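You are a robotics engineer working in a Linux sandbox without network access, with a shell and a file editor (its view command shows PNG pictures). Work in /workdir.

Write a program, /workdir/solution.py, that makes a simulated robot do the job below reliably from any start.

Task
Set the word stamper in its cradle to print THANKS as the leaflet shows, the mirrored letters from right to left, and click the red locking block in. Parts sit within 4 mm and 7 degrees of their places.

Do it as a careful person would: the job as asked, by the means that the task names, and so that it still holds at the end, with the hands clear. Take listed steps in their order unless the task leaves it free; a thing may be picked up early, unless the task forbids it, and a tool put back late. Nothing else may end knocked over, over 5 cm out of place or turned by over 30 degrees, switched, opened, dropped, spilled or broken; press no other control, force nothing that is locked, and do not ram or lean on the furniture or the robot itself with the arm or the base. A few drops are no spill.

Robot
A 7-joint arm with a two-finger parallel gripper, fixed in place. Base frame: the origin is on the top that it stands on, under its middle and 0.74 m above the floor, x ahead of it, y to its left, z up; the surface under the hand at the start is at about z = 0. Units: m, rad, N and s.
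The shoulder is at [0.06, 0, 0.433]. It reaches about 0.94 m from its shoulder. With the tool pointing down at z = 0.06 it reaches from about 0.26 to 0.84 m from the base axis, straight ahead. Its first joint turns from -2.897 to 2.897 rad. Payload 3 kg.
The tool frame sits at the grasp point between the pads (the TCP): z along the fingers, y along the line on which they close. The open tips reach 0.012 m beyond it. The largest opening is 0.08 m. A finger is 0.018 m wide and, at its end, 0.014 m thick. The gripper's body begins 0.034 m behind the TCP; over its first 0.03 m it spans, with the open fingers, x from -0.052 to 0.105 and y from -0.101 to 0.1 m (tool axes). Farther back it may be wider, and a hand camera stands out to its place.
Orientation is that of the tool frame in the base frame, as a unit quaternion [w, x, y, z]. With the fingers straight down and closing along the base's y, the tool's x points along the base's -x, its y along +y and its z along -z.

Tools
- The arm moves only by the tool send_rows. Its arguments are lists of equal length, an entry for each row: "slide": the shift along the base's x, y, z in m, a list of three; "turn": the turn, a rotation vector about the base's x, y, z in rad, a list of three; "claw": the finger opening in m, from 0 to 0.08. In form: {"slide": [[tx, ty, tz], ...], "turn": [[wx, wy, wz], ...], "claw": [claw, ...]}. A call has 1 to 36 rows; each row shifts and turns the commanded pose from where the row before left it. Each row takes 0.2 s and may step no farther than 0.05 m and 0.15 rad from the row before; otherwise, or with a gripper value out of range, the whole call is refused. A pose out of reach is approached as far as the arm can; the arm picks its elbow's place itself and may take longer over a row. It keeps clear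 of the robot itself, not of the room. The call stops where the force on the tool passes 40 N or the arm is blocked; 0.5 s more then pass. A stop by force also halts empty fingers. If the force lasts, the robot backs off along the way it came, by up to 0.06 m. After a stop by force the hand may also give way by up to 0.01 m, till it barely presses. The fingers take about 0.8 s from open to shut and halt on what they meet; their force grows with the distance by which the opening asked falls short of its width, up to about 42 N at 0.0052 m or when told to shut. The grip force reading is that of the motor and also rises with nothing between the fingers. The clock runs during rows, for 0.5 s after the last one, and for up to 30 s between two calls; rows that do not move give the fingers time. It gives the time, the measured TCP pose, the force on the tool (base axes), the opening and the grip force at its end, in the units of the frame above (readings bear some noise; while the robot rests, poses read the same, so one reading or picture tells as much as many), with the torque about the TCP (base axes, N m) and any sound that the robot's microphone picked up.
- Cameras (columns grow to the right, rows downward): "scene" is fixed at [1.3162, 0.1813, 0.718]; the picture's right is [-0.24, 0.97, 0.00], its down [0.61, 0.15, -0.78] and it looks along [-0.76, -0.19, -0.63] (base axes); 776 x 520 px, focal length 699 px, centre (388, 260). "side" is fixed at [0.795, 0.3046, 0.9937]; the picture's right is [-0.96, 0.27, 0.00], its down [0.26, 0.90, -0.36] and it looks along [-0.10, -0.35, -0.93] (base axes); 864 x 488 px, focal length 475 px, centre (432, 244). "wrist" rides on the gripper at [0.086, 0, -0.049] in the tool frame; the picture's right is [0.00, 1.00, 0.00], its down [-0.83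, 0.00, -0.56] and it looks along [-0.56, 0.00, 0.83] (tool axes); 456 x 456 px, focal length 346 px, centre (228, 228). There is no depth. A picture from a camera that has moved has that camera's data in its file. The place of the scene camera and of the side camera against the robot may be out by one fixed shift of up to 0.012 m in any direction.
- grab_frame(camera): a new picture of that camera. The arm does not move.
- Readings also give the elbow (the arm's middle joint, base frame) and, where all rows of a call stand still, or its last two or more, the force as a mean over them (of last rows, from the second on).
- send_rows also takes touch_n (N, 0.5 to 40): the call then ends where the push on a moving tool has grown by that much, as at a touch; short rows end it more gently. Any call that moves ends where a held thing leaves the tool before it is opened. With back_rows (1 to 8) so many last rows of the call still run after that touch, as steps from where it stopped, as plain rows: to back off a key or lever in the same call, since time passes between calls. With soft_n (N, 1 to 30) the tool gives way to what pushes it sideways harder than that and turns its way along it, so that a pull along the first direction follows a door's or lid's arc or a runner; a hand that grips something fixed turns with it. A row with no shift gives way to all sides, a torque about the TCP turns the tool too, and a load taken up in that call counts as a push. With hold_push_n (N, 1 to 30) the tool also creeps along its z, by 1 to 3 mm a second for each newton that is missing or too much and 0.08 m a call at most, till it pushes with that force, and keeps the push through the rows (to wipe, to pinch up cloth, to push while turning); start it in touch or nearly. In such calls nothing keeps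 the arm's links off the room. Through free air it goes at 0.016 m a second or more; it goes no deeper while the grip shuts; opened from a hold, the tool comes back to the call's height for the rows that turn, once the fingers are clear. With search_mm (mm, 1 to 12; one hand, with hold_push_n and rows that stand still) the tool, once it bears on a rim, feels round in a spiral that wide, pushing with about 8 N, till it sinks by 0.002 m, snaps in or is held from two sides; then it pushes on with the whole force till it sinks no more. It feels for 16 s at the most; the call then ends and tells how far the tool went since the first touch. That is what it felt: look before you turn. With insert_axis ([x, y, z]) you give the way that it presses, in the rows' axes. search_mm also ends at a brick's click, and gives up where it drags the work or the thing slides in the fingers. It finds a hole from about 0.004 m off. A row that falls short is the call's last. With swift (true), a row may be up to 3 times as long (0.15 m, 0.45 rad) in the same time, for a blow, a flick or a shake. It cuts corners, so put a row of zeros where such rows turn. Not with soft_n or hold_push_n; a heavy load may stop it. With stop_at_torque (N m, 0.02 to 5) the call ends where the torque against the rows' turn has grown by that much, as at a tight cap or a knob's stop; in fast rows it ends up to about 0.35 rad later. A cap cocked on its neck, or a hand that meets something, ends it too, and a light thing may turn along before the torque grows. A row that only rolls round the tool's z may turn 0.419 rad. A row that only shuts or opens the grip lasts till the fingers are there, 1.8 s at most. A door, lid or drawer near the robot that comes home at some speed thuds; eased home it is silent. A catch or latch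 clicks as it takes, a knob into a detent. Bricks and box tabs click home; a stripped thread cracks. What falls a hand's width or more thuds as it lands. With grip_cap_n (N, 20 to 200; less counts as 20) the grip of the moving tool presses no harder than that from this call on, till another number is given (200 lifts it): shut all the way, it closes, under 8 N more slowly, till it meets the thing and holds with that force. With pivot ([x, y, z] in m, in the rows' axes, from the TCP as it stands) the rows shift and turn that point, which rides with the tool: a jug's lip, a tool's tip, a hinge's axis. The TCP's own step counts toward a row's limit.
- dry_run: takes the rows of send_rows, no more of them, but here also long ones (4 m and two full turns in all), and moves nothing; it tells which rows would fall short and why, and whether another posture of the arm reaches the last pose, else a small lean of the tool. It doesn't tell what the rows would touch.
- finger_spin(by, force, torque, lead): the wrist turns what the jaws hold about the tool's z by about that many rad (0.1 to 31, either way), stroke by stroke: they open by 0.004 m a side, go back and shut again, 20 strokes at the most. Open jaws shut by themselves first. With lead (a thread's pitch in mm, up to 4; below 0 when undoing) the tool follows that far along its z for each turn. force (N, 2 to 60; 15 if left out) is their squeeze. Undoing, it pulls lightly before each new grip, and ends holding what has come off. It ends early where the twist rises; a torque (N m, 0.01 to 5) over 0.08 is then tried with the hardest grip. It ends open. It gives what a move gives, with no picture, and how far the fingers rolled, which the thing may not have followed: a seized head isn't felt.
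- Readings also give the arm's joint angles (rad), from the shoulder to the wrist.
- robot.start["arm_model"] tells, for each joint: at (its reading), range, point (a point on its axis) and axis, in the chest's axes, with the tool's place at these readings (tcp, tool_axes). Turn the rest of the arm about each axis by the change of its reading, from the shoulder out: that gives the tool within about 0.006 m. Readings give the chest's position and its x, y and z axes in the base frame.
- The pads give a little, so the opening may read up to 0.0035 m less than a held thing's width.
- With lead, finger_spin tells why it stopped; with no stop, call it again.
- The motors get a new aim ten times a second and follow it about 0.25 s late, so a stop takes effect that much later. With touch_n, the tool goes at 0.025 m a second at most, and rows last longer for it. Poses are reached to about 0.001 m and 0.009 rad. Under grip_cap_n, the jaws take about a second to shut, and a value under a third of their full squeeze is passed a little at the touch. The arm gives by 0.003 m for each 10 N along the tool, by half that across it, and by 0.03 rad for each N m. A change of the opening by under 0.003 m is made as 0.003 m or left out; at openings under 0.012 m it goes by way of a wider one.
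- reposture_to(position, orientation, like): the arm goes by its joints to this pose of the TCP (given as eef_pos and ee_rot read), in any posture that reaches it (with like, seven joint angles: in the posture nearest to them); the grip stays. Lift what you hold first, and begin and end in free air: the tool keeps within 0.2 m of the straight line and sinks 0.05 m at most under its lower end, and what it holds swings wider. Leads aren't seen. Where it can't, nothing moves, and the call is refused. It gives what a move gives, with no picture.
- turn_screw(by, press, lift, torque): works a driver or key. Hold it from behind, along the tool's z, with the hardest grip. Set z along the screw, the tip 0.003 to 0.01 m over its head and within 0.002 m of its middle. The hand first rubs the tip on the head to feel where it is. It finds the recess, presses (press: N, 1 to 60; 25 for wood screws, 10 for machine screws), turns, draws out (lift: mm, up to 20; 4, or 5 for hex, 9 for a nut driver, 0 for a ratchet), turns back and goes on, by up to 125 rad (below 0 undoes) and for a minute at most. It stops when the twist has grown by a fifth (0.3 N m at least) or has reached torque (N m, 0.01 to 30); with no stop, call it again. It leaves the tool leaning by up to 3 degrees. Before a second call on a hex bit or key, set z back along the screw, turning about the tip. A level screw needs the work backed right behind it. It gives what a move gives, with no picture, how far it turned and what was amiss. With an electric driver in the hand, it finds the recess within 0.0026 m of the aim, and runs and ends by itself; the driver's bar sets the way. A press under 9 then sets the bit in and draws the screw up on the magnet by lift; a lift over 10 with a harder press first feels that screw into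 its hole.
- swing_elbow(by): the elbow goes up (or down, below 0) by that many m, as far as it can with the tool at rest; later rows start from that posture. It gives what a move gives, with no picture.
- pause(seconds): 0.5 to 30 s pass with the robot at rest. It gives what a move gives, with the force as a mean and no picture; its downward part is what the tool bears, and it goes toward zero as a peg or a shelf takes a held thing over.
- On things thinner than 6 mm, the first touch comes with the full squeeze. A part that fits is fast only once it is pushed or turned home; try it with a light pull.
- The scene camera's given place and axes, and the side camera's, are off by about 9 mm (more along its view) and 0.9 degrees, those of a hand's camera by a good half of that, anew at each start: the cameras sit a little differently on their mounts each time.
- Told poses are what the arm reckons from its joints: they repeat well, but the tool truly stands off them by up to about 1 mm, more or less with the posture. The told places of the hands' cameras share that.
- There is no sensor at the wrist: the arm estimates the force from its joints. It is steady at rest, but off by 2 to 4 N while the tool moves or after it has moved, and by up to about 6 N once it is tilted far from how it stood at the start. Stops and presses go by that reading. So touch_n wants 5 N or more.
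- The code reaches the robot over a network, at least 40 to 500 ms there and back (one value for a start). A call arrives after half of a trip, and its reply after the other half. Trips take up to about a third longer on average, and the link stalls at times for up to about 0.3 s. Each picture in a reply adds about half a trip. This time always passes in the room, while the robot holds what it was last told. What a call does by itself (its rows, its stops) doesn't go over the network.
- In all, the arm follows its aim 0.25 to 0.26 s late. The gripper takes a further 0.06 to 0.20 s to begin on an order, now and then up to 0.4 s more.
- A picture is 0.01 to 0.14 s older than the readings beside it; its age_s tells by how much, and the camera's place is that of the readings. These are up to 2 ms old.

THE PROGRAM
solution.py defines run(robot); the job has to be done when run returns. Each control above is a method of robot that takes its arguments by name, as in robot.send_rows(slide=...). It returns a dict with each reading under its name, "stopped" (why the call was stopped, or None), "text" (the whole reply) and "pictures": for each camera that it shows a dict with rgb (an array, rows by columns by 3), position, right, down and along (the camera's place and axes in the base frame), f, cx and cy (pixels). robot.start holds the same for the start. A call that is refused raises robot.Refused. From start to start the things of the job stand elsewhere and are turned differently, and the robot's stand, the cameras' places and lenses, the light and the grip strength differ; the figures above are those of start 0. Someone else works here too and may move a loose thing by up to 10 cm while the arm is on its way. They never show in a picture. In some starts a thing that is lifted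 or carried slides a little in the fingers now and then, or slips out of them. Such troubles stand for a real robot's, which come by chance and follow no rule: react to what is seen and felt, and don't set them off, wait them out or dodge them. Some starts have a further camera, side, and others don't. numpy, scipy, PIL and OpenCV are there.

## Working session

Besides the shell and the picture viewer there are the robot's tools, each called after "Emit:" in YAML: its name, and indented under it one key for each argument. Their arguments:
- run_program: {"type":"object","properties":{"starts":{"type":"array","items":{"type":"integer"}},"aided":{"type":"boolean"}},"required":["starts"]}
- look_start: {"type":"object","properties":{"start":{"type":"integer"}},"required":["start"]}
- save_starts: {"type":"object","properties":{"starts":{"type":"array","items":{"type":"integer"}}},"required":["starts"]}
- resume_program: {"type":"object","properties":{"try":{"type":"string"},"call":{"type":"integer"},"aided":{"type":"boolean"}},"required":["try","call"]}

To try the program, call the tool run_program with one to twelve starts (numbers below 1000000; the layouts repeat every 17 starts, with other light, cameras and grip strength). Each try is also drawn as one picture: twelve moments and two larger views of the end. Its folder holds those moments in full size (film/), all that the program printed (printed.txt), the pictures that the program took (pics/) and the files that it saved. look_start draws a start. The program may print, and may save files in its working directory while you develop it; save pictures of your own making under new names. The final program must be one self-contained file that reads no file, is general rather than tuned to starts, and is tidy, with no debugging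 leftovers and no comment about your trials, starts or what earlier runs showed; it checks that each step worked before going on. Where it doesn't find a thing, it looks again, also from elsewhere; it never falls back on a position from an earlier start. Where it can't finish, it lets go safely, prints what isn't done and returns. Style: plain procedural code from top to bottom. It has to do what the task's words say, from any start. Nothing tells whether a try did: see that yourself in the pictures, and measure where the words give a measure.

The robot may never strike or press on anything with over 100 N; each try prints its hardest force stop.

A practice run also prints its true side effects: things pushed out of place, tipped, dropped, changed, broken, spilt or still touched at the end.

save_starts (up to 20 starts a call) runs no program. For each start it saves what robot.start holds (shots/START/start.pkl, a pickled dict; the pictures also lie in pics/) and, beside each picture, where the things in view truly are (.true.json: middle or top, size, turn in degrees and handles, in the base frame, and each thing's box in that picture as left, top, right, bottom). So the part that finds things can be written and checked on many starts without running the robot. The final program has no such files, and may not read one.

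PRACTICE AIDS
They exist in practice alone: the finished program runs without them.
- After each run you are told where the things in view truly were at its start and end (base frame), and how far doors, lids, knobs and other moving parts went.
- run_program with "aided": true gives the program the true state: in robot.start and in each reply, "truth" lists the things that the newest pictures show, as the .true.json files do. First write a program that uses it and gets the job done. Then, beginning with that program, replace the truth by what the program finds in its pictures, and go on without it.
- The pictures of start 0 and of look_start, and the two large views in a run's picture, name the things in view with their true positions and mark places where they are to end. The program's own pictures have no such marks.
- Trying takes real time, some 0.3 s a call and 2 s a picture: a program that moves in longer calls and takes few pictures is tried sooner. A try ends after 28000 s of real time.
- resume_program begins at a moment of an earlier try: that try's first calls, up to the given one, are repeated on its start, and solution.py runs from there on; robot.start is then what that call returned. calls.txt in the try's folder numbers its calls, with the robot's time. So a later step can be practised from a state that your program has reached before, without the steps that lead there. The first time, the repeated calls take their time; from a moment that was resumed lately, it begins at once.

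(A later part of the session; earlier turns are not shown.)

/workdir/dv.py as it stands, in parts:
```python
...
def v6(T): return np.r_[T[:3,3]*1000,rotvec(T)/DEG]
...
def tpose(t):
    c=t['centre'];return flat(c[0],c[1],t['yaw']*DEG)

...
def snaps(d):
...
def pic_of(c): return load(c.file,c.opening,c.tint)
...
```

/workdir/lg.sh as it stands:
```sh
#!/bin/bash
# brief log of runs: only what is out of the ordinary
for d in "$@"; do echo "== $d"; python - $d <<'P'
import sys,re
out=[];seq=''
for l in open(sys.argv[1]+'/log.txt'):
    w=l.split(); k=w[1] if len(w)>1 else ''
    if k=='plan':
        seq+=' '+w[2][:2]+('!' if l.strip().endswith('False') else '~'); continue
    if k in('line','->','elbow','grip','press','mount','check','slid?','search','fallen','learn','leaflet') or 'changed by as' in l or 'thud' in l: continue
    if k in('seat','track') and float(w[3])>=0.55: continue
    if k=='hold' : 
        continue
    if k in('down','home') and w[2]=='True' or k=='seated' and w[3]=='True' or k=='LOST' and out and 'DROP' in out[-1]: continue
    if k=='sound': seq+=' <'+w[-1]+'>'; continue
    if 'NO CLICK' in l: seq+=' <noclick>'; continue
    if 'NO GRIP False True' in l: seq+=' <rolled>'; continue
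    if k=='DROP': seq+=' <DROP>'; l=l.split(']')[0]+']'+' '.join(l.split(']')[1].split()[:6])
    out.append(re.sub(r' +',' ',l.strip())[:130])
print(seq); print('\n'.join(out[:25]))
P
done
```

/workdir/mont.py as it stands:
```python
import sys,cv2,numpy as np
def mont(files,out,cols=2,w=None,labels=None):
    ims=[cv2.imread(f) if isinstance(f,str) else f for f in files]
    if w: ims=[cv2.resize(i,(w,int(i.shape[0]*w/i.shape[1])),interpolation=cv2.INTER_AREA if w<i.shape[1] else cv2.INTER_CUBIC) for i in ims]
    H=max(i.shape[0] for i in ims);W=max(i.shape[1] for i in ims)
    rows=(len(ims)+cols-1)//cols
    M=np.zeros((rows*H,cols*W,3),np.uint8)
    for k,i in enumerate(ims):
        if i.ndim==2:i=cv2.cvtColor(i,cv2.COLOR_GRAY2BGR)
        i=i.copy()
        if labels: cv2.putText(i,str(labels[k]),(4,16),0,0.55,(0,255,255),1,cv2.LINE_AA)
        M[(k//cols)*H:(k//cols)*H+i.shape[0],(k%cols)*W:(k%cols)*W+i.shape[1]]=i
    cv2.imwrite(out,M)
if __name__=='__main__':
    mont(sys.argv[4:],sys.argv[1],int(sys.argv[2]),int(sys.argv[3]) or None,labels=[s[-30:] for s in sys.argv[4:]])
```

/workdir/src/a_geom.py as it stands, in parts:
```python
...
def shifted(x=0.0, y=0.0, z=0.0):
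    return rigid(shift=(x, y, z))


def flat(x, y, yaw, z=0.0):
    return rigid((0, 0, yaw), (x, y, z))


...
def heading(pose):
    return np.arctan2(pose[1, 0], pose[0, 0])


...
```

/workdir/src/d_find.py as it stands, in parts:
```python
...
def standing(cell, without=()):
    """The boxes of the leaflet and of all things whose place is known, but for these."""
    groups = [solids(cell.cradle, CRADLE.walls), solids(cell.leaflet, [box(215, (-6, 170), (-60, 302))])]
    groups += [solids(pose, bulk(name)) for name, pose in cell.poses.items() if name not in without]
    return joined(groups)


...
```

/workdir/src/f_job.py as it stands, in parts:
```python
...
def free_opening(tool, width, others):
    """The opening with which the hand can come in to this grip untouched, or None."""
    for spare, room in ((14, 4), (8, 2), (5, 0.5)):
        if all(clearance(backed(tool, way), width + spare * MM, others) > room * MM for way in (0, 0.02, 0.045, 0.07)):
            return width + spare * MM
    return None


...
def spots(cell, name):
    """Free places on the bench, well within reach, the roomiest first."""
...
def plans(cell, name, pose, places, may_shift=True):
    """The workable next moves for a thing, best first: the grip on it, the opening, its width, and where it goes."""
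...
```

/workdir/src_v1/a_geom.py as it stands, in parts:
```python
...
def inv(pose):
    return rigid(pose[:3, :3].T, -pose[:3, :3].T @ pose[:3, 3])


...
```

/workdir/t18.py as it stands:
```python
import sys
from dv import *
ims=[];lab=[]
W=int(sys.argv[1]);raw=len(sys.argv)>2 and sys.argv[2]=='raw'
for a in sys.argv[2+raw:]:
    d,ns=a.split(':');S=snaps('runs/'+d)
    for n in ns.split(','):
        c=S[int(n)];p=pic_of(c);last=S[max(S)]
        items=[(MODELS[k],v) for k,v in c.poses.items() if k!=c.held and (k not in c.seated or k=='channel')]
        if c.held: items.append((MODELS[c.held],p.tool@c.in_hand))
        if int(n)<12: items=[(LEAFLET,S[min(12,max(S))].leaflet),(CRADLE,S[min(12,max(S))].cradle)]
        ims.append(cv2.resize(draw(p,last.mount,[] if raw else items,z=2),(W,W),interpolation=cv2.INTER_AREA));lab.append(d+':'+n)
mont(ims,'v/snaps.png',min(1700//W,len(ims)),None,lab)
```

Emit:
run_program:
  starts: [2,14,11]
  aided: true

```text
start 2: the program ran to its end; ended at 2115 s after 1364 calls; force stops 33, the hardest at 65 N; side effects: none; picture: runs/017_start2/film.png
truly, at the start (base frame, m): stamper channel middle [0.413, 0.595, 0.022], turned 104.0 degrees; letter t block middle [0.34, 0.286, 0.014], turned 103.0 degrees; letter h block middle [0.34, 0.423, 0.014], turned 165.0 degrees; letter a block middle [0.568, 0.514, 0.014], turned -66.0 degrees; letter n block middle [0.352, 0.108, 0.014], turned -51.0 degrees; letter k block middle [0.307, 0.376, 0.014], turned 169.0 degrees; letter s block middle [0.395, 0.26, 0.014], turned -82.0 degrees; locking block middle [0.621, 0.374, 0.008], turned -72.0 degrees; stamper cradle middle [0.456, 0.393, 0.015], turned -135.0 degrees; stamper leaflet middle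 [0.648, 0.172, 0.133], turned -133.0 degrees; letter y block middle [0.269, 0.226, 0.014], turned 50.0 degrees; letter r block middle [0.272, 0.138, 0.014], turned -130.0 degrees; letter e block middle [0.668, 0.52, 0.014], turned -135.0 degrees
truly, at the end (base frame, m): stamper channel middle [0.459, 0.396, 0.034], turned -134.0 degrees; letter t block middle [0.415, 0.351, 0.06], turned -134.0 degrees; letter h block middle [0.429, 0.365, 0.06], turned -134.0 degrees; letter a block middle [0.443, 0.379, 0.06], turned -134.0 degrees; letter n block middle [0.457, 0.394, 0.06], turned 46.0 degrees; letter k block middle [0.47, 0.408, 0.06], turned -134.0 degrees; letter s block middle [0.484, 0.422, 0.06], turned -134.0 degrees; locking block middle [0.723, 0.406, 0.012], turned -167.0 degrees; stamper cradle middle [0.455, 0.393, 0.015], turned -135.0 degrees; letter e block middle [0.668, 0.52, 0.014], turned -135.0 degrees; stamper leaflet middle [0.648, 0.172, 0.133], turned -133.0 degrees; letter y block middle [0.269, 0.226, 0.014], turned 50.0 degrees; letter r block middle [0.272, 0.138, 0.014], turned -130.0 degrees
Not done, since the locking block was not found. Not in place: locking block

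start 14: the program ran to its end; ended at 1373 s after 831 calls; force stops 0; side effects: none; picture: runs/017_start14/film.png
truly, at the start (base frame, m): stamper channel middle [0.691, -0.431, 0.022], turned 64.0 degrees; letter t block middle [0.374, -0.436, 0.014], turned -6.0 degrees; letter h block middle [0.614, -0.385, 0.014], turned -137.0 degrees; letter a block middle [0.42, -0.531, 0.014], turned 0.0 degrees; letter n block middle [0.286, -0.373, 0.014], turned -147.0 degrees; letter k block middle [0.499, -0.29, 0.014], turned -101.0 degrees; letter s block middle [0.378, -0.335, 0.014], turned 8.0 degrees; locking block middle [0.499, -0.566, 0.008], turned -9.0 degrees; stamper leaflet middle [0.231, -0.574, 0.133], turned 145.0 degrees; letter r block middle [0.244, -0.237, 0.014], turned 140.0 degrees; letter y block middle [0.332, -0.233, 0.014], turned -40.0 degrees; stamper cradle middle [0.499, -0.421, 0.015], turned 135.0 degrees
truly, at the end (base frame, m): stamper channel middle [0.501, -0.423, 0.034], turned 135.0 degrees; letter t block middle [0.456, -0.378, 0.06], turned 135.0 degrees; letter h block middle [0.471, -0.392, 0.06], turned 135.0 degrees; letter a block middle [0.485, -0.406, 0.06], turned 135.0 degrees; letter n block middle [0.499, -0.421, 0.06], turned 136.0 degrees; letter k block middle [0.465, -0.555, 0.012], turned -132.0 degrees; letter s block middle [0.378, -0.335, 0.014], turned 8.0 degrees; locking block middle [0.5, -0.566, 0.008], turned -8.0 degrees; stamper cradle middle [0.499, -0.421, 0.015], turned 135.0 degrees; letter y block middle [0.332, -0.233, 0.014], turned -40.0 degrees; stamper leaflet middle [0.231, -0.574, 0.133], turned 145.0 degrees; letter e block middle [0.626, -0.633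, 0.014], turned 135.0 degrees; letter r block middle [0.244, -0.237, 0.014], turned 140.0 degrees
Not done, since the hand finds no way to the letter K. Not in place: letter K, letter S, locking block

start 11: the program ran to its end; ended at 262 s after 160 calls; force stops 0; side effects: none; picture: runs/017_start11/film.png
truly, at the start (base frame, m): stamper channel middle [0.685, 0.058, 0.022], turned -147.0 degrees; letter t block middle [0.382, -0.228, 0.014], turned 18.0 degrees; letter h block middle [0.405, -0.077, 0.014], turned 27.0 degrees; letter a block middle [0.664, -0.118, 0.014], turned 159.0 degrees; letter n block middle [0.293, -0.131, 0.014], turned 43.0 degrees; letter k block middle [0.409, -0.012, 0.014], turned 101.0 degrees; letter s block middle [0.485, -0.212, 0.014], turned -141.0 degrees; locking block middle [0.545, -0.185, 0.008], turned -26.0 degrees; stamper leaflet middle [0.61, -0.383, 0.133], turned 174.0 degrees; stamper cradle middle [0.55, -0.095, 0.015], turned 180.0 degrees; letter y block middle [0.3, -0.08, 0.014], turned 5.0 degrees; letter r block middle [0.24, -0.145, 0.014], turned -175.0 degrees
truly, at the end (base frame, m): stamper channel middle [0.553, -0.095, 0.034], turned 180.0 degrees; letter t block middle [0.361, -0.293, 0.01], turned -116.0 degrees; letter h block middle [0.405, -0.077, 0.014], turned 27.0 degrees; letter a block middle [0.647, 0.064, 0.014], turned -174.0 degrees; letter n block middle [0.293, -0.131, 0.014], turned 43.0 degrees; letter k block middle [0.409, -0.012, 0.014], turned 101.0 degrees; letter s block middle [0.488, -0.22, 0.014], turned -132.0 degrees; locking block middle [0.545, -0.185, 0.008], turned -26.0 degrees; stamper cradle middle [0.55, -0.095,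 0.015], turned 180.0 degrees; letter y block middle [0.3, -0.08, 0.014], turned 5.0 degrees; stamper leaflet middle [0.61, -0.383, 0.133], turned 174.0 degrees; letter e block middle [0.79, -0.155, 0.014], turned 180.0 degrees; letter r block middle [0.24, -0.145, 0.014], turned -175.0 degrees
Not done, since the hand finds no way to the letter T. Not in place: letter T, letter H, letter A, letter N, letter K, letter S, locking block
```

```bash
cd /workdir; sed -i "s/'fallen','learn','leaflet')/'fallen','learn','leaflet','DROP','untwist')/; s/out\[:25\]/out[:int(sys.argv[2])]/; s/python - \$d/python - \$d \${N:-25}/" lg.sh; sed -i "s/    if k=='plan':/    if k=='FORCED': seq+=' <F>'; continue\n    if k=='DROP': seq+=' <DROP>'\n    if k=='LOST' and seq.endswith('<DROP>'): continue\n    if k=='plan' and w[3]=='perched': seq+=' '+w[2][:2]+'^'; continue\n    if k=='plan':/" lg.sh; N=40 ./lg.sh runs/017_start2 | cut -c1-900; ./lg.sh runs/017_start14 runs/017_start11 | cut -c1-500
```

```text
== runs/017_start2
 ch! T! <F> <DROP> T~ T~ T! H! <F> <DROP> H~ H! <F> <DROP> H~ H~ H! A! <F> <DROP> A~ A~ A! A! N! <F> <DROP> N^ N~ N! <F> <DROP> N^ N! K~ K! <F> <DROP> K^ K~ K! S! <F> <DROP> S^ S~ S! lo~ lo~ lo! <F> <DROP>
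[16] down False [ 0.2 -0.6 16.1 -0.1 0.7 0.2] [1.1, 1.1, -1.1]
[18] down False [ 0.1 -0.4 15.8 0.5 0.2 0. ] [1.5, -0.2, -0.5]
[20] down False [-0.3 -1.1 18.7 7.8 -0.3 0.1] [-2.0, -2.7, 0.9]
[31] perched T 0.14 [-70. 27.5 21. ]
[59] perched H 0.21 [52.5 -0. 71. ]
[65] dry would fall short: row 15 (row 15: the arm would meet the robot's body; short by 0.016 m and 0.052 rad; another posture of
[77] perched H 0.21 [52.5 -0. 71. ]
[105] perched A 0.31 [45. -2.5 83.5]
[134] perched N 1.0 [-25. 2.5 61. ]
[154] perched N 1.0 [22.5 0. 83.5]
[176] perched K 1.0 [-45. 0. 63.5]
[202] perched S 1.0 [-42.5 -2.5 61. ]
[236] perched lock 0.09 [-77.5 2.5 63.5]
[250] short stopped in row 13: the force on the tool passed its limit at 58 N (the [ 46.4 135.7 -166.3 3.3 11.2 -13.9] [-0.9, 0.0,
[250] short stopped in row 19: the force on the tool passed its limit at 41 N (the [ 19.9 158. -184.9 0.5 -0.6 -16.2] [-0.5, 3.4, 
[250] short stopped in row 19: the force on the tool passed its limit at 49 N (the [ 20. 159.8 -184.2 0.4 -0.3 -16.5] [0.1, 3.1, 2
[250] short stopped in row 3: the force on the tool passed its limit at 48 N (the [ 86.2 156.3 -163.5 4.7 -14.6 -14. ] [-0.7, 0.0,
[250] short stopped in row 18: the force on the tool passed its limit at 63 N (the [ 85.9 204.1 -166.1 7.7 -5.8 -20.1] [3.6, 2.4, 
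[250] short stopped in row 18: the force on the tool passed its limit at 52 N (the [ 88.4 214.6 -168.4 4.7 -4.9 -21.3] [2.0, 1.7, 
[250] short stopped in row 3: the force on the tool passed its limit at 40 N (the [ -51.9 192.9 -172.3 0.6 19.5 -20. ] [0.7, 1.0, 
[250] short stopped in row 21: the force on the tool passed its limit at 40 N (the [ -44. 92.5 -184. -2.6 2. -9.5] [0.8, 0.5, 1.0]
[250] short stopped in row 21: the force on the tool passed its limit at 40 N (the [ -44.5 76.5 -185. -0.8 1. -6.8] [1.3, -0.2, 0.
[250] short stopped in row 4: the force on the tool passed its limit at 40 N (the [ 69.1 -42.8 -167.9 -9.8 -8.4 -86.6] [0.8, -0.5,
[250] short stopped in row 19: the force on the tool passed its limit at 40 N (the [ 194. -35.1 -184.9 -0.1 -0. -20.1] [-0.5, 0.7,
[250] short stopped in row 20: the force on the tool passed its limit at 54 N (the [ 183.3 -34.2 -183.8 -1.3 -1.9 -23.2] [-0.8, 0.
[250] short stopped in row 3: the force on the tool passed its limit at 40 N (the [ 245.3 -32.7 -122.2 -0.8 -15.2 -23.9] [-2.2, 2.
[250] short stopped in row 19: the force on the tool passed its limit at 46 N (the [ 254.4 -36.7 -125.3 4.2 -6.5 -25. ] [2.5, 0.9,
[250] short stopped in row 20: the force on the tool passed its limit at 45 N (the [ 255.6 -35.5 -125.4 4.2 -6.4 -25.7] [-0.2, 1.0
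[250] short stopped in row 14: the force on the tool passed its limit at 55 N (the [-144.5 10.8 -79.8 -0.1 -4.8 98.8] [-0.3, 2.2, 
[250] short stopped in row 21: the force on the tool passed its limit at 43 N (the [-189.5 25.4 -183.6 0.7 1.5 -22.4] [0.1, 0.6, 1
[250] short stopped in row 20: the force on the tool passed its limit at 40 N (the [-197.9 24.5 -183.7 0.3 -0.2 -20.9] [0.0, 1.9, 
[250] short stopped in row 2: the force on the tool passed its limit at 40 N (the [-119.4 23.3 -217. 4.5 -13.5 -20.9] [1.6, 3.1, 0
[250] short stopped in row 20: the force on the tool passed its limit at 55 N (the [-104.5 22.9 -216.5 5.5 -0.9 -19.7] [-1.3, 0.9,
[250] short stopped in row 20: the force on the tool passed its limit at 56 N (the [-104.3 22.7 -216.6 5.5 -0.9 -19.9] [-1.3, 2.7,
[250] short stopped in row 3: the force on the tool passed its limit at 49 N (the [-242.1 22. -125. 3.2 25. -21.7] [-2.6, -0.8, 1.
[250] short stopped in row 18: the force on the tool passed its limit at 41 N (the [-278.3 28.4 -124.6 -5. 4.8 -24.2] [0.0, 2.3, 0
[250] short stopped in row 19: the force on the tool passed its limit at 61 N (the [-271.1 28.2 -124.9 -3.9 6.6 -23.9] [0.2, 1.9, 
[250] short stopped in row 3: the force on the tool passed its limit at 64 N (the [ -49.6 -198.4 -175.7 5.3 -1.6 62.7] [0.6, 1.0, 
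[250] short stopped in row 20: the force on the tool passed its limit at 47 N (the [ -35.6 -205.9 -183.7 -2.8 1.7 -25.2] [-2.3, 4.
[250] short stopped in row 19: the force on the tool passed its limit at 65 N (the [ -35.1 -205.7 -184. -2.8 1.9 -25.1] [-0.9, 4.3
== runs/017_start14
 ch! ch~ ch! T! <F> <DROP> T^ T~ T~ T! T! <F> <DROP> T~ T~ T! T! H! <F> <DROP> H! A~ A! <F> <DROP> A~ A~ A! A! <F> <DROP> A^ A~ A! N! <F> <DROP> N! K! <F> <DROP>
[30] perched T 1.0 [40. 2.5 63.5]
[55] perched T 0.16 [-70. 27.5 21. ]
[84] perched H 0.37 [55. -5. 71.]
[106] perched A 0.44 [52.5 -2.5 81. ]
[129] perched A 1.0 [17.5 -5. 63.5]
[155] perched N 0.78 [ 75. -67.5 16. ]
[171] perched K 0.38 [22.5 -0. 83.5]
[177] END 1372.9
== runs/017_start11
 ch! T~ T! <F> <DROP> T^
[15] seat cradle 0.0 [-0. 0. 0. 0. 0. -0.]
[16] seat cradle 0.0 [-0. 0. 0. 0. 0. -0.]
[29] perched T 1.0 [-117.5 22.5 8.5]
[37] END 261.9
```

```bash
cd /workdir; grep -E "^\[2(3[6-9]|4[0-9]|50)\]" runs/017_start2/log.txt | cut -c1-260 | head -30; echo; tail -12 runs/017_start14/log.txt | cut -c1-220; echo; tail -16 runs/017_start11/log.txt | cut -c1-220
```

```text
[236] perched lock 0.09 [-77.5   2.5  63.5]
[237] search lock [0.492 0.431 0.012] {'E'} []
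[238] search lock [0.492 0.431 0.012] set() [array([0.72 , 0.411, 0.013]), array([0.665, 0.518, 0.013])]
[238] elbow [0.763, 1.318, -0.414, 0.813, 0.452, 1.082, 1.442] 1761.5
[238]    -> [0.721, 1.302, -0.319, 0.815, 0.347, 1.068, 1.473] 1762.6 [ 0.   0.3 -0.4  0.1 -0.2 -0.1] None
[241] search lock [0.492 0.431 0.012] {'E'} [array([0.725, 0.407, 0.013])]
[242] search lock [0.272 0.212 0.   ] {'Y', 'R'} []
[243] search lock [0.514 0.21  0.   ] {'Y'} [array([0.724, 0.409, 0.013]), array([0.671, 0.519, 0.013]), array([0.278, 0.14 , 0.013])]
[244] search lock [0.706 0.382 0.   ] {'E'} [array([0.724, 0.409, 0.013])]
[245] search lock [0.591 0.53  0.   ] {'E'} [array([0.725, 0.408, 0.013]), array([0.488, 0.842, 0.013])]
[246] search lock [0.444 0.645 0.   ] set() [array([0.669, 0.521, 0.013])]
[247] search lock [0.272 0.453 0.   ] {'Y'} []
[248] search lock [0.449 0.388 0.   ] {'E'} [array([0.27 , 0.229, 0.013])]
[249] search lock [0.09  0.349 0.   ] {'Y', 'R'} []
[249] elbow [0.475, -0.211, -0.363, 2.485, -0.052, 1.306, 0.079] 1808.5
[249]    -> [0.476, -0.211, -0.361, 2.485, -0.052, 1.306, 0.079] 1809.4 [-0.1 -0.1  0.  -0.   0.1 -0. ] None
[250] search lock [0.409 0.029 0.   ] {'Y', 'R'} [array([ 0.576, -0.223,  0.013])]
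[250] short stopped in row 13: the force on the tool passed its limit at 58 N (the [  46.4  135.7 -166.3    3.3   11.2  -13.9] [-0.9, 0.0, 1.7] [0.377, 0.271, -0.513, 2.135, 0.126, 0.972, -0.049]
[250] untwist [0.852, 0.436, -0.065, 1.925, 0.005, 0.99, 0.035]
[250] short stopped in row 19: the force on the tool passed its limit at 41 N (the [  19.9  158.  -184.9    0.5   -0.6  -16.2] [-0.5, 3.4, 0.5] [0.257, 0.209, -0.363, 2.182, 0.089, 0.756, -0.038]
[250] untwist [0.738, 0.347, 0.047, 2.112, -0.03, 0.679, 0.047]
[250] short stopped in row 19: the force on the tool passed its limit at 49 N (the [  20.   159.8 -184.2    0.4   -0.3  -16.5] [0.1, 3.1, 2.1] [0.265, 0.215, -0.368, 2.176, 0.098, 0.763, -0.045]
[250] short stopped in row 3: the force on the tool passed its limit at 48 N (the  [  86.2  156.3 -163.5    4.7  -14.6  -14. ] [-0.7, 0.0, 1.5] [0.281, 0.232, -0.384, 2.169, 0.049, 0.759, 0.03]
[250] untwist [0.764, 0.349, 0.028, 2.103, -0.087, 0.696, 0.115]
[250] short stopped in row 18: the force on the tool passed its limit at 63 N (the [  85.9  204.1 -166.1    7.7   -5.8  -20.1] [3.6, 2.4, 2.6] [0.307, 0.344, -0.342, 1.965, 0.063, 1.012, -0.019]
[250] untwist [0.775, 0.417, 0.023, 1.96, -0.063, 0.929, 0.068]
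[250] short stopped in row 18: the force on the tool passed its limit at 52 N (the [  88.4  214.6 -168.4    4.7   -4.9  -21.3] [2.0, 1.7, 1.0] [0.297, 0.346, -0.328, 1.95, 0.124, 1.03, -0.068]
[250] short stopped in row 3: the force on the tool passed its limit at 40 N (the  [ -51.9  192.9 -172.3    0.6   19.5  -20. ] [0.7, 1.0, 0.2] [0.298, 0.314, -0.351, 2.042, 0.093, 0.908, -0.038]
[250] untwist [0.766, 0.384, 0.024, 2.023, -0.054, 0.836, 0.068]
[250] short stopped in row 21: the force on the tool passed its limit at 40 N (the [ -44.    92.5 -184.    -2.6    2.    -9.5] [0.8, 0.5, 1.0] [0.176, 0.089, -0.386, 2.419, 0.079, 0.424, -0.037]

[173]    -> [-0.733, 0.911, -0.22, 1.6, 0.276, 0.66, 1.426] 1350.4 [-0.1  0.4  0.  -0.  -0.1  0.1] None
[175] elbow [-1.422, 1.061, 0.597, 1.497, -0.742, 0.817, -2.74] 1365.4
[175]    -> [-1.136, 0.946, 0.234, 1.536, -0.3, 0.695, -2.962] 1366.7 [-0.4  0.3  0.1 -0.1  0.1  0.1] None
[176] fallen K 4 1.44 (array([ 463.6, -554.3,   12. ,   84.1,   37.9,   37.9]), array([ 0.749, -0.663, -0.   ]), np.float64(0.7712545752496497))
[177] seat cradle 0.74 [-0.2 -0.2  0.   0.  -0.  -0. ]
[177] seat channel 0.81 True [-0.1 -0.3  0.  -0.   0.   0.2]
[177]    check A A 0.9 [-0. -1.]
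[177]    seated channel True [ 1.  -0.5 -0.2 -0.   0.   0.5]
[177]    check N N 0.91 [ 0. -0.]
[177]    check H H 0.9 [0. 0.]
[177]    check T T 0.92 [1. 0.]
[177] END 1372.9

[29] grip T 0.0241 30.3 [0.5, -0.9, 0.8] [-0.7 -0.3  0.4  0.2 -0.  -0.1]
[30] learn T [np.float64(0.08), np.float64(0.08)] [-0.007]
[31] hold T 0.08 [ 0.1  0.   0.1  0.  -0.  -0. ]
[31]    slid? 0.28 [ 0.   0.  -4.5 -0.  -7.2  0. ]
[31] short stopped in row 6: the force on the tool changed by as much as was aske [-0.8 -0.1 -3.8 -0.2 -0.1  0.2] [0.6, 0.5, 0.4] [0.264, 0.918, -0.127, 1.89, 0.309, 0.349, -0.213]
[32] search T [0.647 0.064 0.013] {'A'} []
[33] search T [0.647 0.064 0.013] {'A'} []
[34] search T [0.647 0.064 0.013] {'A', 'lock'} [array([ 0.49 , -0.21 ,  0.013]), array([ 0.412, -0.075,  0.013]), array([ 0.41 , -0.011,  0.013])]
[34] elbow [0.215, -0.433, -0.398, 2.672, -0.133, 1.326, 0.141] 237.2
[34]    -> [0.215, -0.433, -0.398, 2.672, -0.133, 1.326, 0.141] 238.1 [-0.1  0.3 -0.1  0.   0.   0. ] None
[35] search T [ 0.355 -0.057  0.   ] {'A', 'Y', 'lock', 'R', 'K', 'S', 'N', 'H'} [array([ 0.36 , -0.294,  0.013]), array([ 0.107, -0.084,  0.013])]
[36] fallen T 1 1.08 (array([ 360.6, -293.1,   10. ,  -43.9,   82. ,   43.9]), array([ 0.555,  0.832, -0.   ]), np.float64(0.35))
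[37] seat cradle 0.83 [-0.3  0.   0.   0.  -0.  -0. ]
[37] seat channel 0.78 True [-0.3 -0.1 -0.1 -0.  -0.  -0. ]
[37]    seated channel True [ 0.8  0.1 -0.2  0.   0.   0.2]
[37] END 261.9
```

View /workdir/runs/017_start2/film.png

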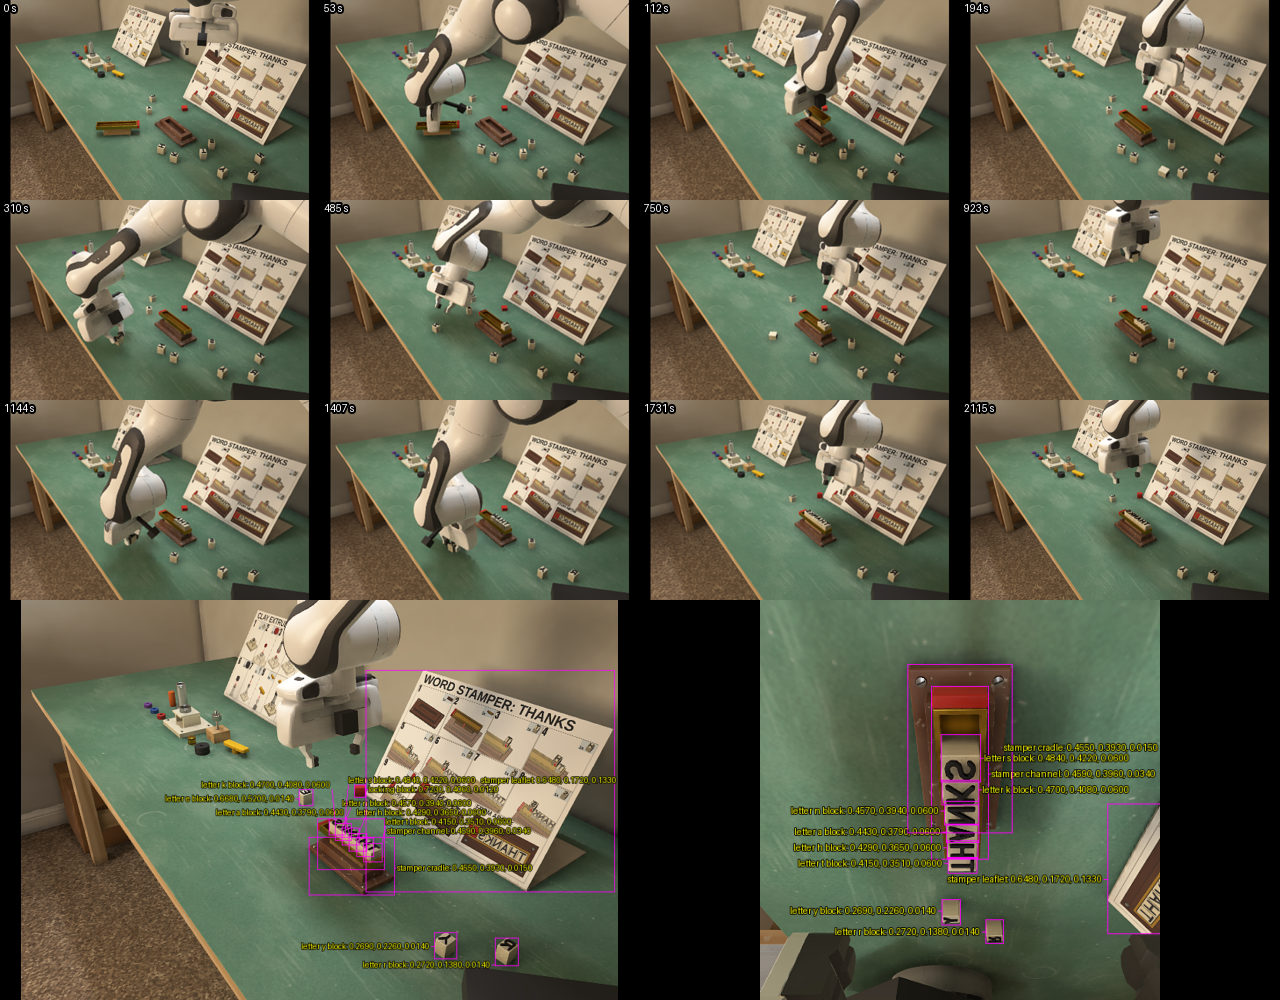

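```bash
cd /workdir && cat > t31.py <<'E'
from dv import *
exec(open('src/f_job.py').read())
for a in sys.argv[1:]:
    d,name=a.split(':');S=snaps('runs/'+d);c=S[max(S)];c.overviews=[pic_of(S[k]) for k in (1,2,3)];c.lock_tried=False
    pose=c.poses[name];print(d,'in leaflet frame',v6(inv(flat(*c.leaflet[:2,3],heading(c.leaflet)))@pose)[:3],'leaflet in cradle',v6(inv(c.cradle)@flat(*c.leaflet[:2,3],heading(c.leaflet))))
    others=standing(c,[name]);places=spots(c,name);print(' spots',len(places))
    for kind in (tipping_grips,shifting_grips):
        o=[x for x in kind(c,name,pose)];r=[x for x in o if x[0]<np.inf];f=[x for x in r if free_opening(x[2],x[3],others)]
        print(' ',kind.__name__,len(o),len(r),len(f))
    t=time.time();print('  plans',len(list(itertools.islice(plans(c,name,pose,places[:8]),3))),time.time()-t)
E
python t31.py 017_start14:K 017_start11:T; python t18.py 330 017_start2:239,240,244 017_start14:175 017_start11:36
```

```text
017_start14 in leaflet frame [-181.17  -54.67   12.03] leaflet in cradle [ 98.14 204.77  -0.88  -0.15   0.11  10.19]
 spots 44
  tipping_grips 2 0 0
  shifting_grips 360 269 0
  plans 0 0.6257622241973877
017_start11 in leaflet frame [255.67  29.99  10.  ] leaflet in cradle [-68.89 194.76  -1.09  -0.19   0.12  -5.81]
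 spots 42
  tipping_grips 2 2 0
  shifting_grips 360 288 0
  plans 0 0.6814165115356445
```

View /workdir/v/snaps.png

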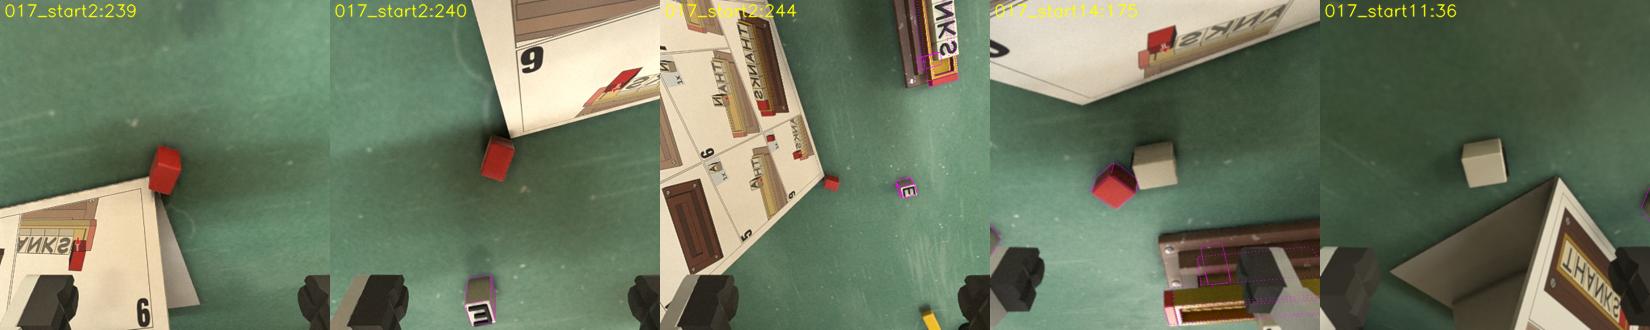

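```bash
cd /workdir && grep -E "^\[(1[2-9]|2[0-3])\]" runs/017_start2/log.txt | grep -v -E "elbow|->|plan" | sed 's/the force on the tool changed by as much as was ask//' | cut -c1-125; cat > t32.py <<'E'
from dv import *
for a in sys.argv[1:]:
    d,ns=a.split(':');S=snaps('runs/'+d)
    for n in map(int,ns.split(',')):
        c=S[n];p=pic_of(c);T={t['name']:t for t in c.truth}
        if 'stamper cradle' not in T or 'stamper channel' not in T: print(n,'no');continue
        cr=tpose(T['stamper cradle']);ch=tpose(T['stamper channel'])@shifted(.004)
        print(n,'true',v6(inv(cr)@ch)[[0,1,5]],'bel',v6(inv(c.cradle)@p.tool@c.in_hand)[[0,1,2,5]] if c.held else '', 'cradle true-bel',v6(inv(c.cradle)@cr)[[0,1,5]])
E
python t32.py 017_start2:15,16,17,18,19,20,21,22 016_start2:15,16
```

```text
[12]    line [-0.4  0.   0.4 -0.   0.2 -0.1]
[13] track channel 0.72 [-0.1  0.   0.   0.  -0.   0.1]
[13] track channel 0.68 [ 0. -0.  0.  0. -0. -0.]
[13] grip channel 0.0326 41.7 [1.5, -0.1, 1.9] [-0.3 -0.3 -0.1  0.  -0.1 -0. ]
[14] learn channel [np.float64(0.84), np.float64(0.84)] [0.101]
[15] hold channel 0.79 [ 0.  -0.  -0.   0.1  0.   0. ]
[15]    slid? 0.79 [ 0.  -0.  -0.   0.1  0.   0. ]
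[15] seat cradle 0.93 [-0.4  0.1 -0.  -0.  -0.  -0. ]
[16] hold channel 0.79 [ 0.  -0.  -0.   0.1 -0.   0. ]
[16]    slid? 0.79 [ 0.  -0.  -0.   0.1 -0.   0. ]
[16] seat cradle 0.96 [-0.2  0.1 -0.  -0.  -0.   0. ]
[16]    line [ 0.1 -0.4  0.1  0.2 -0.1 -0. ]
[16] short stopped in row 26:  [ -0.7  -0.5 -14.1   0.1   0.7  -0.2] [1.1, 1.1, -1.1] [0.593, 0.737, 0.15, 2.098, -0.326, 0.3
[16] down False [ 0.2 -0.6 16.1 -0.1  0.7  0.2] [1.1, 1.1, -1.1]
[17] hold channel 0.78 [-0.  -0.  -0.   0.1  0.   0.1]
[17]    slid? 0.78 [-0.  -0.  -0.   0.1  0.   0.1]
[17] seat cradle 0.87 [-0.1 -0.3  0.  -0.  -0.   0.2]
[18] hold channel 0.78 [-0.  -0.  -0.   0.1 -0.   0.1]
[18]    slid? 0.78 [-0.  -0.  -0.   0.1 -0.   0.1]
[18] seat cradle 0.95 [ 0.3 -0.2  0.  -0.  -0.  -0. ]
[18]    line [ 0.8  0.4 -0.   0.3  0.  -0.1]
[18]    line [-0.1 -0.1 -0.7 -0.1 -0.4 -0.2]
[18] short stopped in row 25:  [ -0.3  -0.7 -13.8  -0.5   0.2  -0. ] [1.5, -0.2, -0.5] [0.604, 0.737, 0.145, 2.093, -0.337, 0
[18] down False [ 0.1 -0.4 15.8  0.5  0.2  0. ] [1.5, -0.2, -0.5]
[19] hold channel 0.79 [-0.  -0.  -0.   0.1 -0.   0.1]
[19]    slid? 0.79 [-0.  -0.  -0.   0.1 -0.   0.1]
[19] seat cradle 0.9 [-0.   0.1 -0.  -0.  -0.   0. ]
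[20] hold channel 0.79 [-0.  -0.   0.   0.1 -0.   0.1]
[20]    slid? 0.79 [-0.  -0.   0.   0.1 -0.   0.1]
[20] seat cradle 0.96 [ 0.  -0.2  0.  -0.  -0.  -0.1]
[20]    line [-0.1 -0.9 -0.2  0.2 -0.2  0.3]
[20]    line [-0.  -0.6 -0.4 -0.1  0.2  0.2]
[20]    line [-0.3 -0.3  0.4  0.   0.3 -0.3]
[20] short stopped in row 17:  [ -1.5  -6.6 -16.3  -7.8  -0.3  -0.1] [-2.0, -2.7, 0.9] [0.757, 0.726, 0.028, 2.073, -0.44, 0.
[20] down False [-0.3 -1.1 18.7  7.8 -0.3  0.1] [-2.0, -2.7, 0.9]
[21] hold channel 0.79 [-0.  -0.  -0.   0.1 -0.   0.1]
[21]    slid? 0.79 [-0.  -0.1 -0.   0.1 -0.   0.1]
[21] seat cradle 0.89 [-0.3 -0.1 -0.  -0.  -0.   0.1]
[22] hold channel 0.78 [-0.   0.   0.   0.1 -0.   0.1]
[22]    slid? 0.78 [-0.   0.   0.   0.1 -0.   0.1]
[22] seat cradle 0.96 [ 0.2  0.   0.  -0.  -0.  -0. ]
[22]    line [ 0.5 -0.  -0.  -0.2  0.1 -0.1]
[22] down True [ 1.7 -0.4  1.8 -0.2  0.   0.1] [-1.3, 2.5, -1.1]
[22] home True [ 1.5 -0.3  0.3 -0.2 -0.1  0.1] [0.5, 1.4, -1.3]
[23] seat cradle 0.89 [-0.1 -0.4  0.  -0.   0.   0.2]
[23] seat channel 0.72 True [-1.5 -0.3 -0.5  0.2  0.1  0.3]
[23]    seated channel True [ 0.1 -0.3 -0.2  0.   0.   0.2]
15 true [-0.24  0.   -0.  ] bel [-0.2  -0.   62.    0.02] cradle true-bel [-0.44  0.22  0.01]
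16 true [-0.95 -0.71 -0.  ] bel [ 0.29 -0.71 35.53  0.04] cradle true-bel [0.   0.13 0.02]
17 true [-0.95 -0.71 -0.  ] bel [-0.16 -0.46 60.49  0.26] cradle true-bel [0.19 0.07 0.01]
18 true [-2.36 -0.71 -0.  ] bel [-0.4  -0.62 36.15  0.11] cradle true-bel [ 0.32  0.39 -0.16]
19 true [-0.95 -0.71 -0.  ] bel [-0.23 -0.68 60.78  0.05] cradle true-bel [-0.02  0.56 -0.14]
20 true [-0.95 -0.71 -0.  ] bel [-0.1  -1.08 35.38  0.02] cradle true-bel [ 0.02  0.44 -0.19]
21 true [-1.66 -1.41 -0.  ] bel [-1.07 -0.41 60.86 -0.22] cradle true-bel [-0.    0.68 -0.1 ]
22 true [-1.66 -1.41 -0.  ] bel [ 0.03 -0.99 35.64 -0.21] cradle true-bel [ 0.27  0.77 -0.15]
15 true [-0.95 -0.71 -0.  ] bel [-0.71 -0.55 58.96 -0.1 ] cradle true-bel [-0.43  0.29  0.  ]
16 true [-0.95 -0.71 -0.  ] bel [ 0.19 -0.63 35.74 -0.12] cradle true-bel [-0.03  0.06 -0.01]
```

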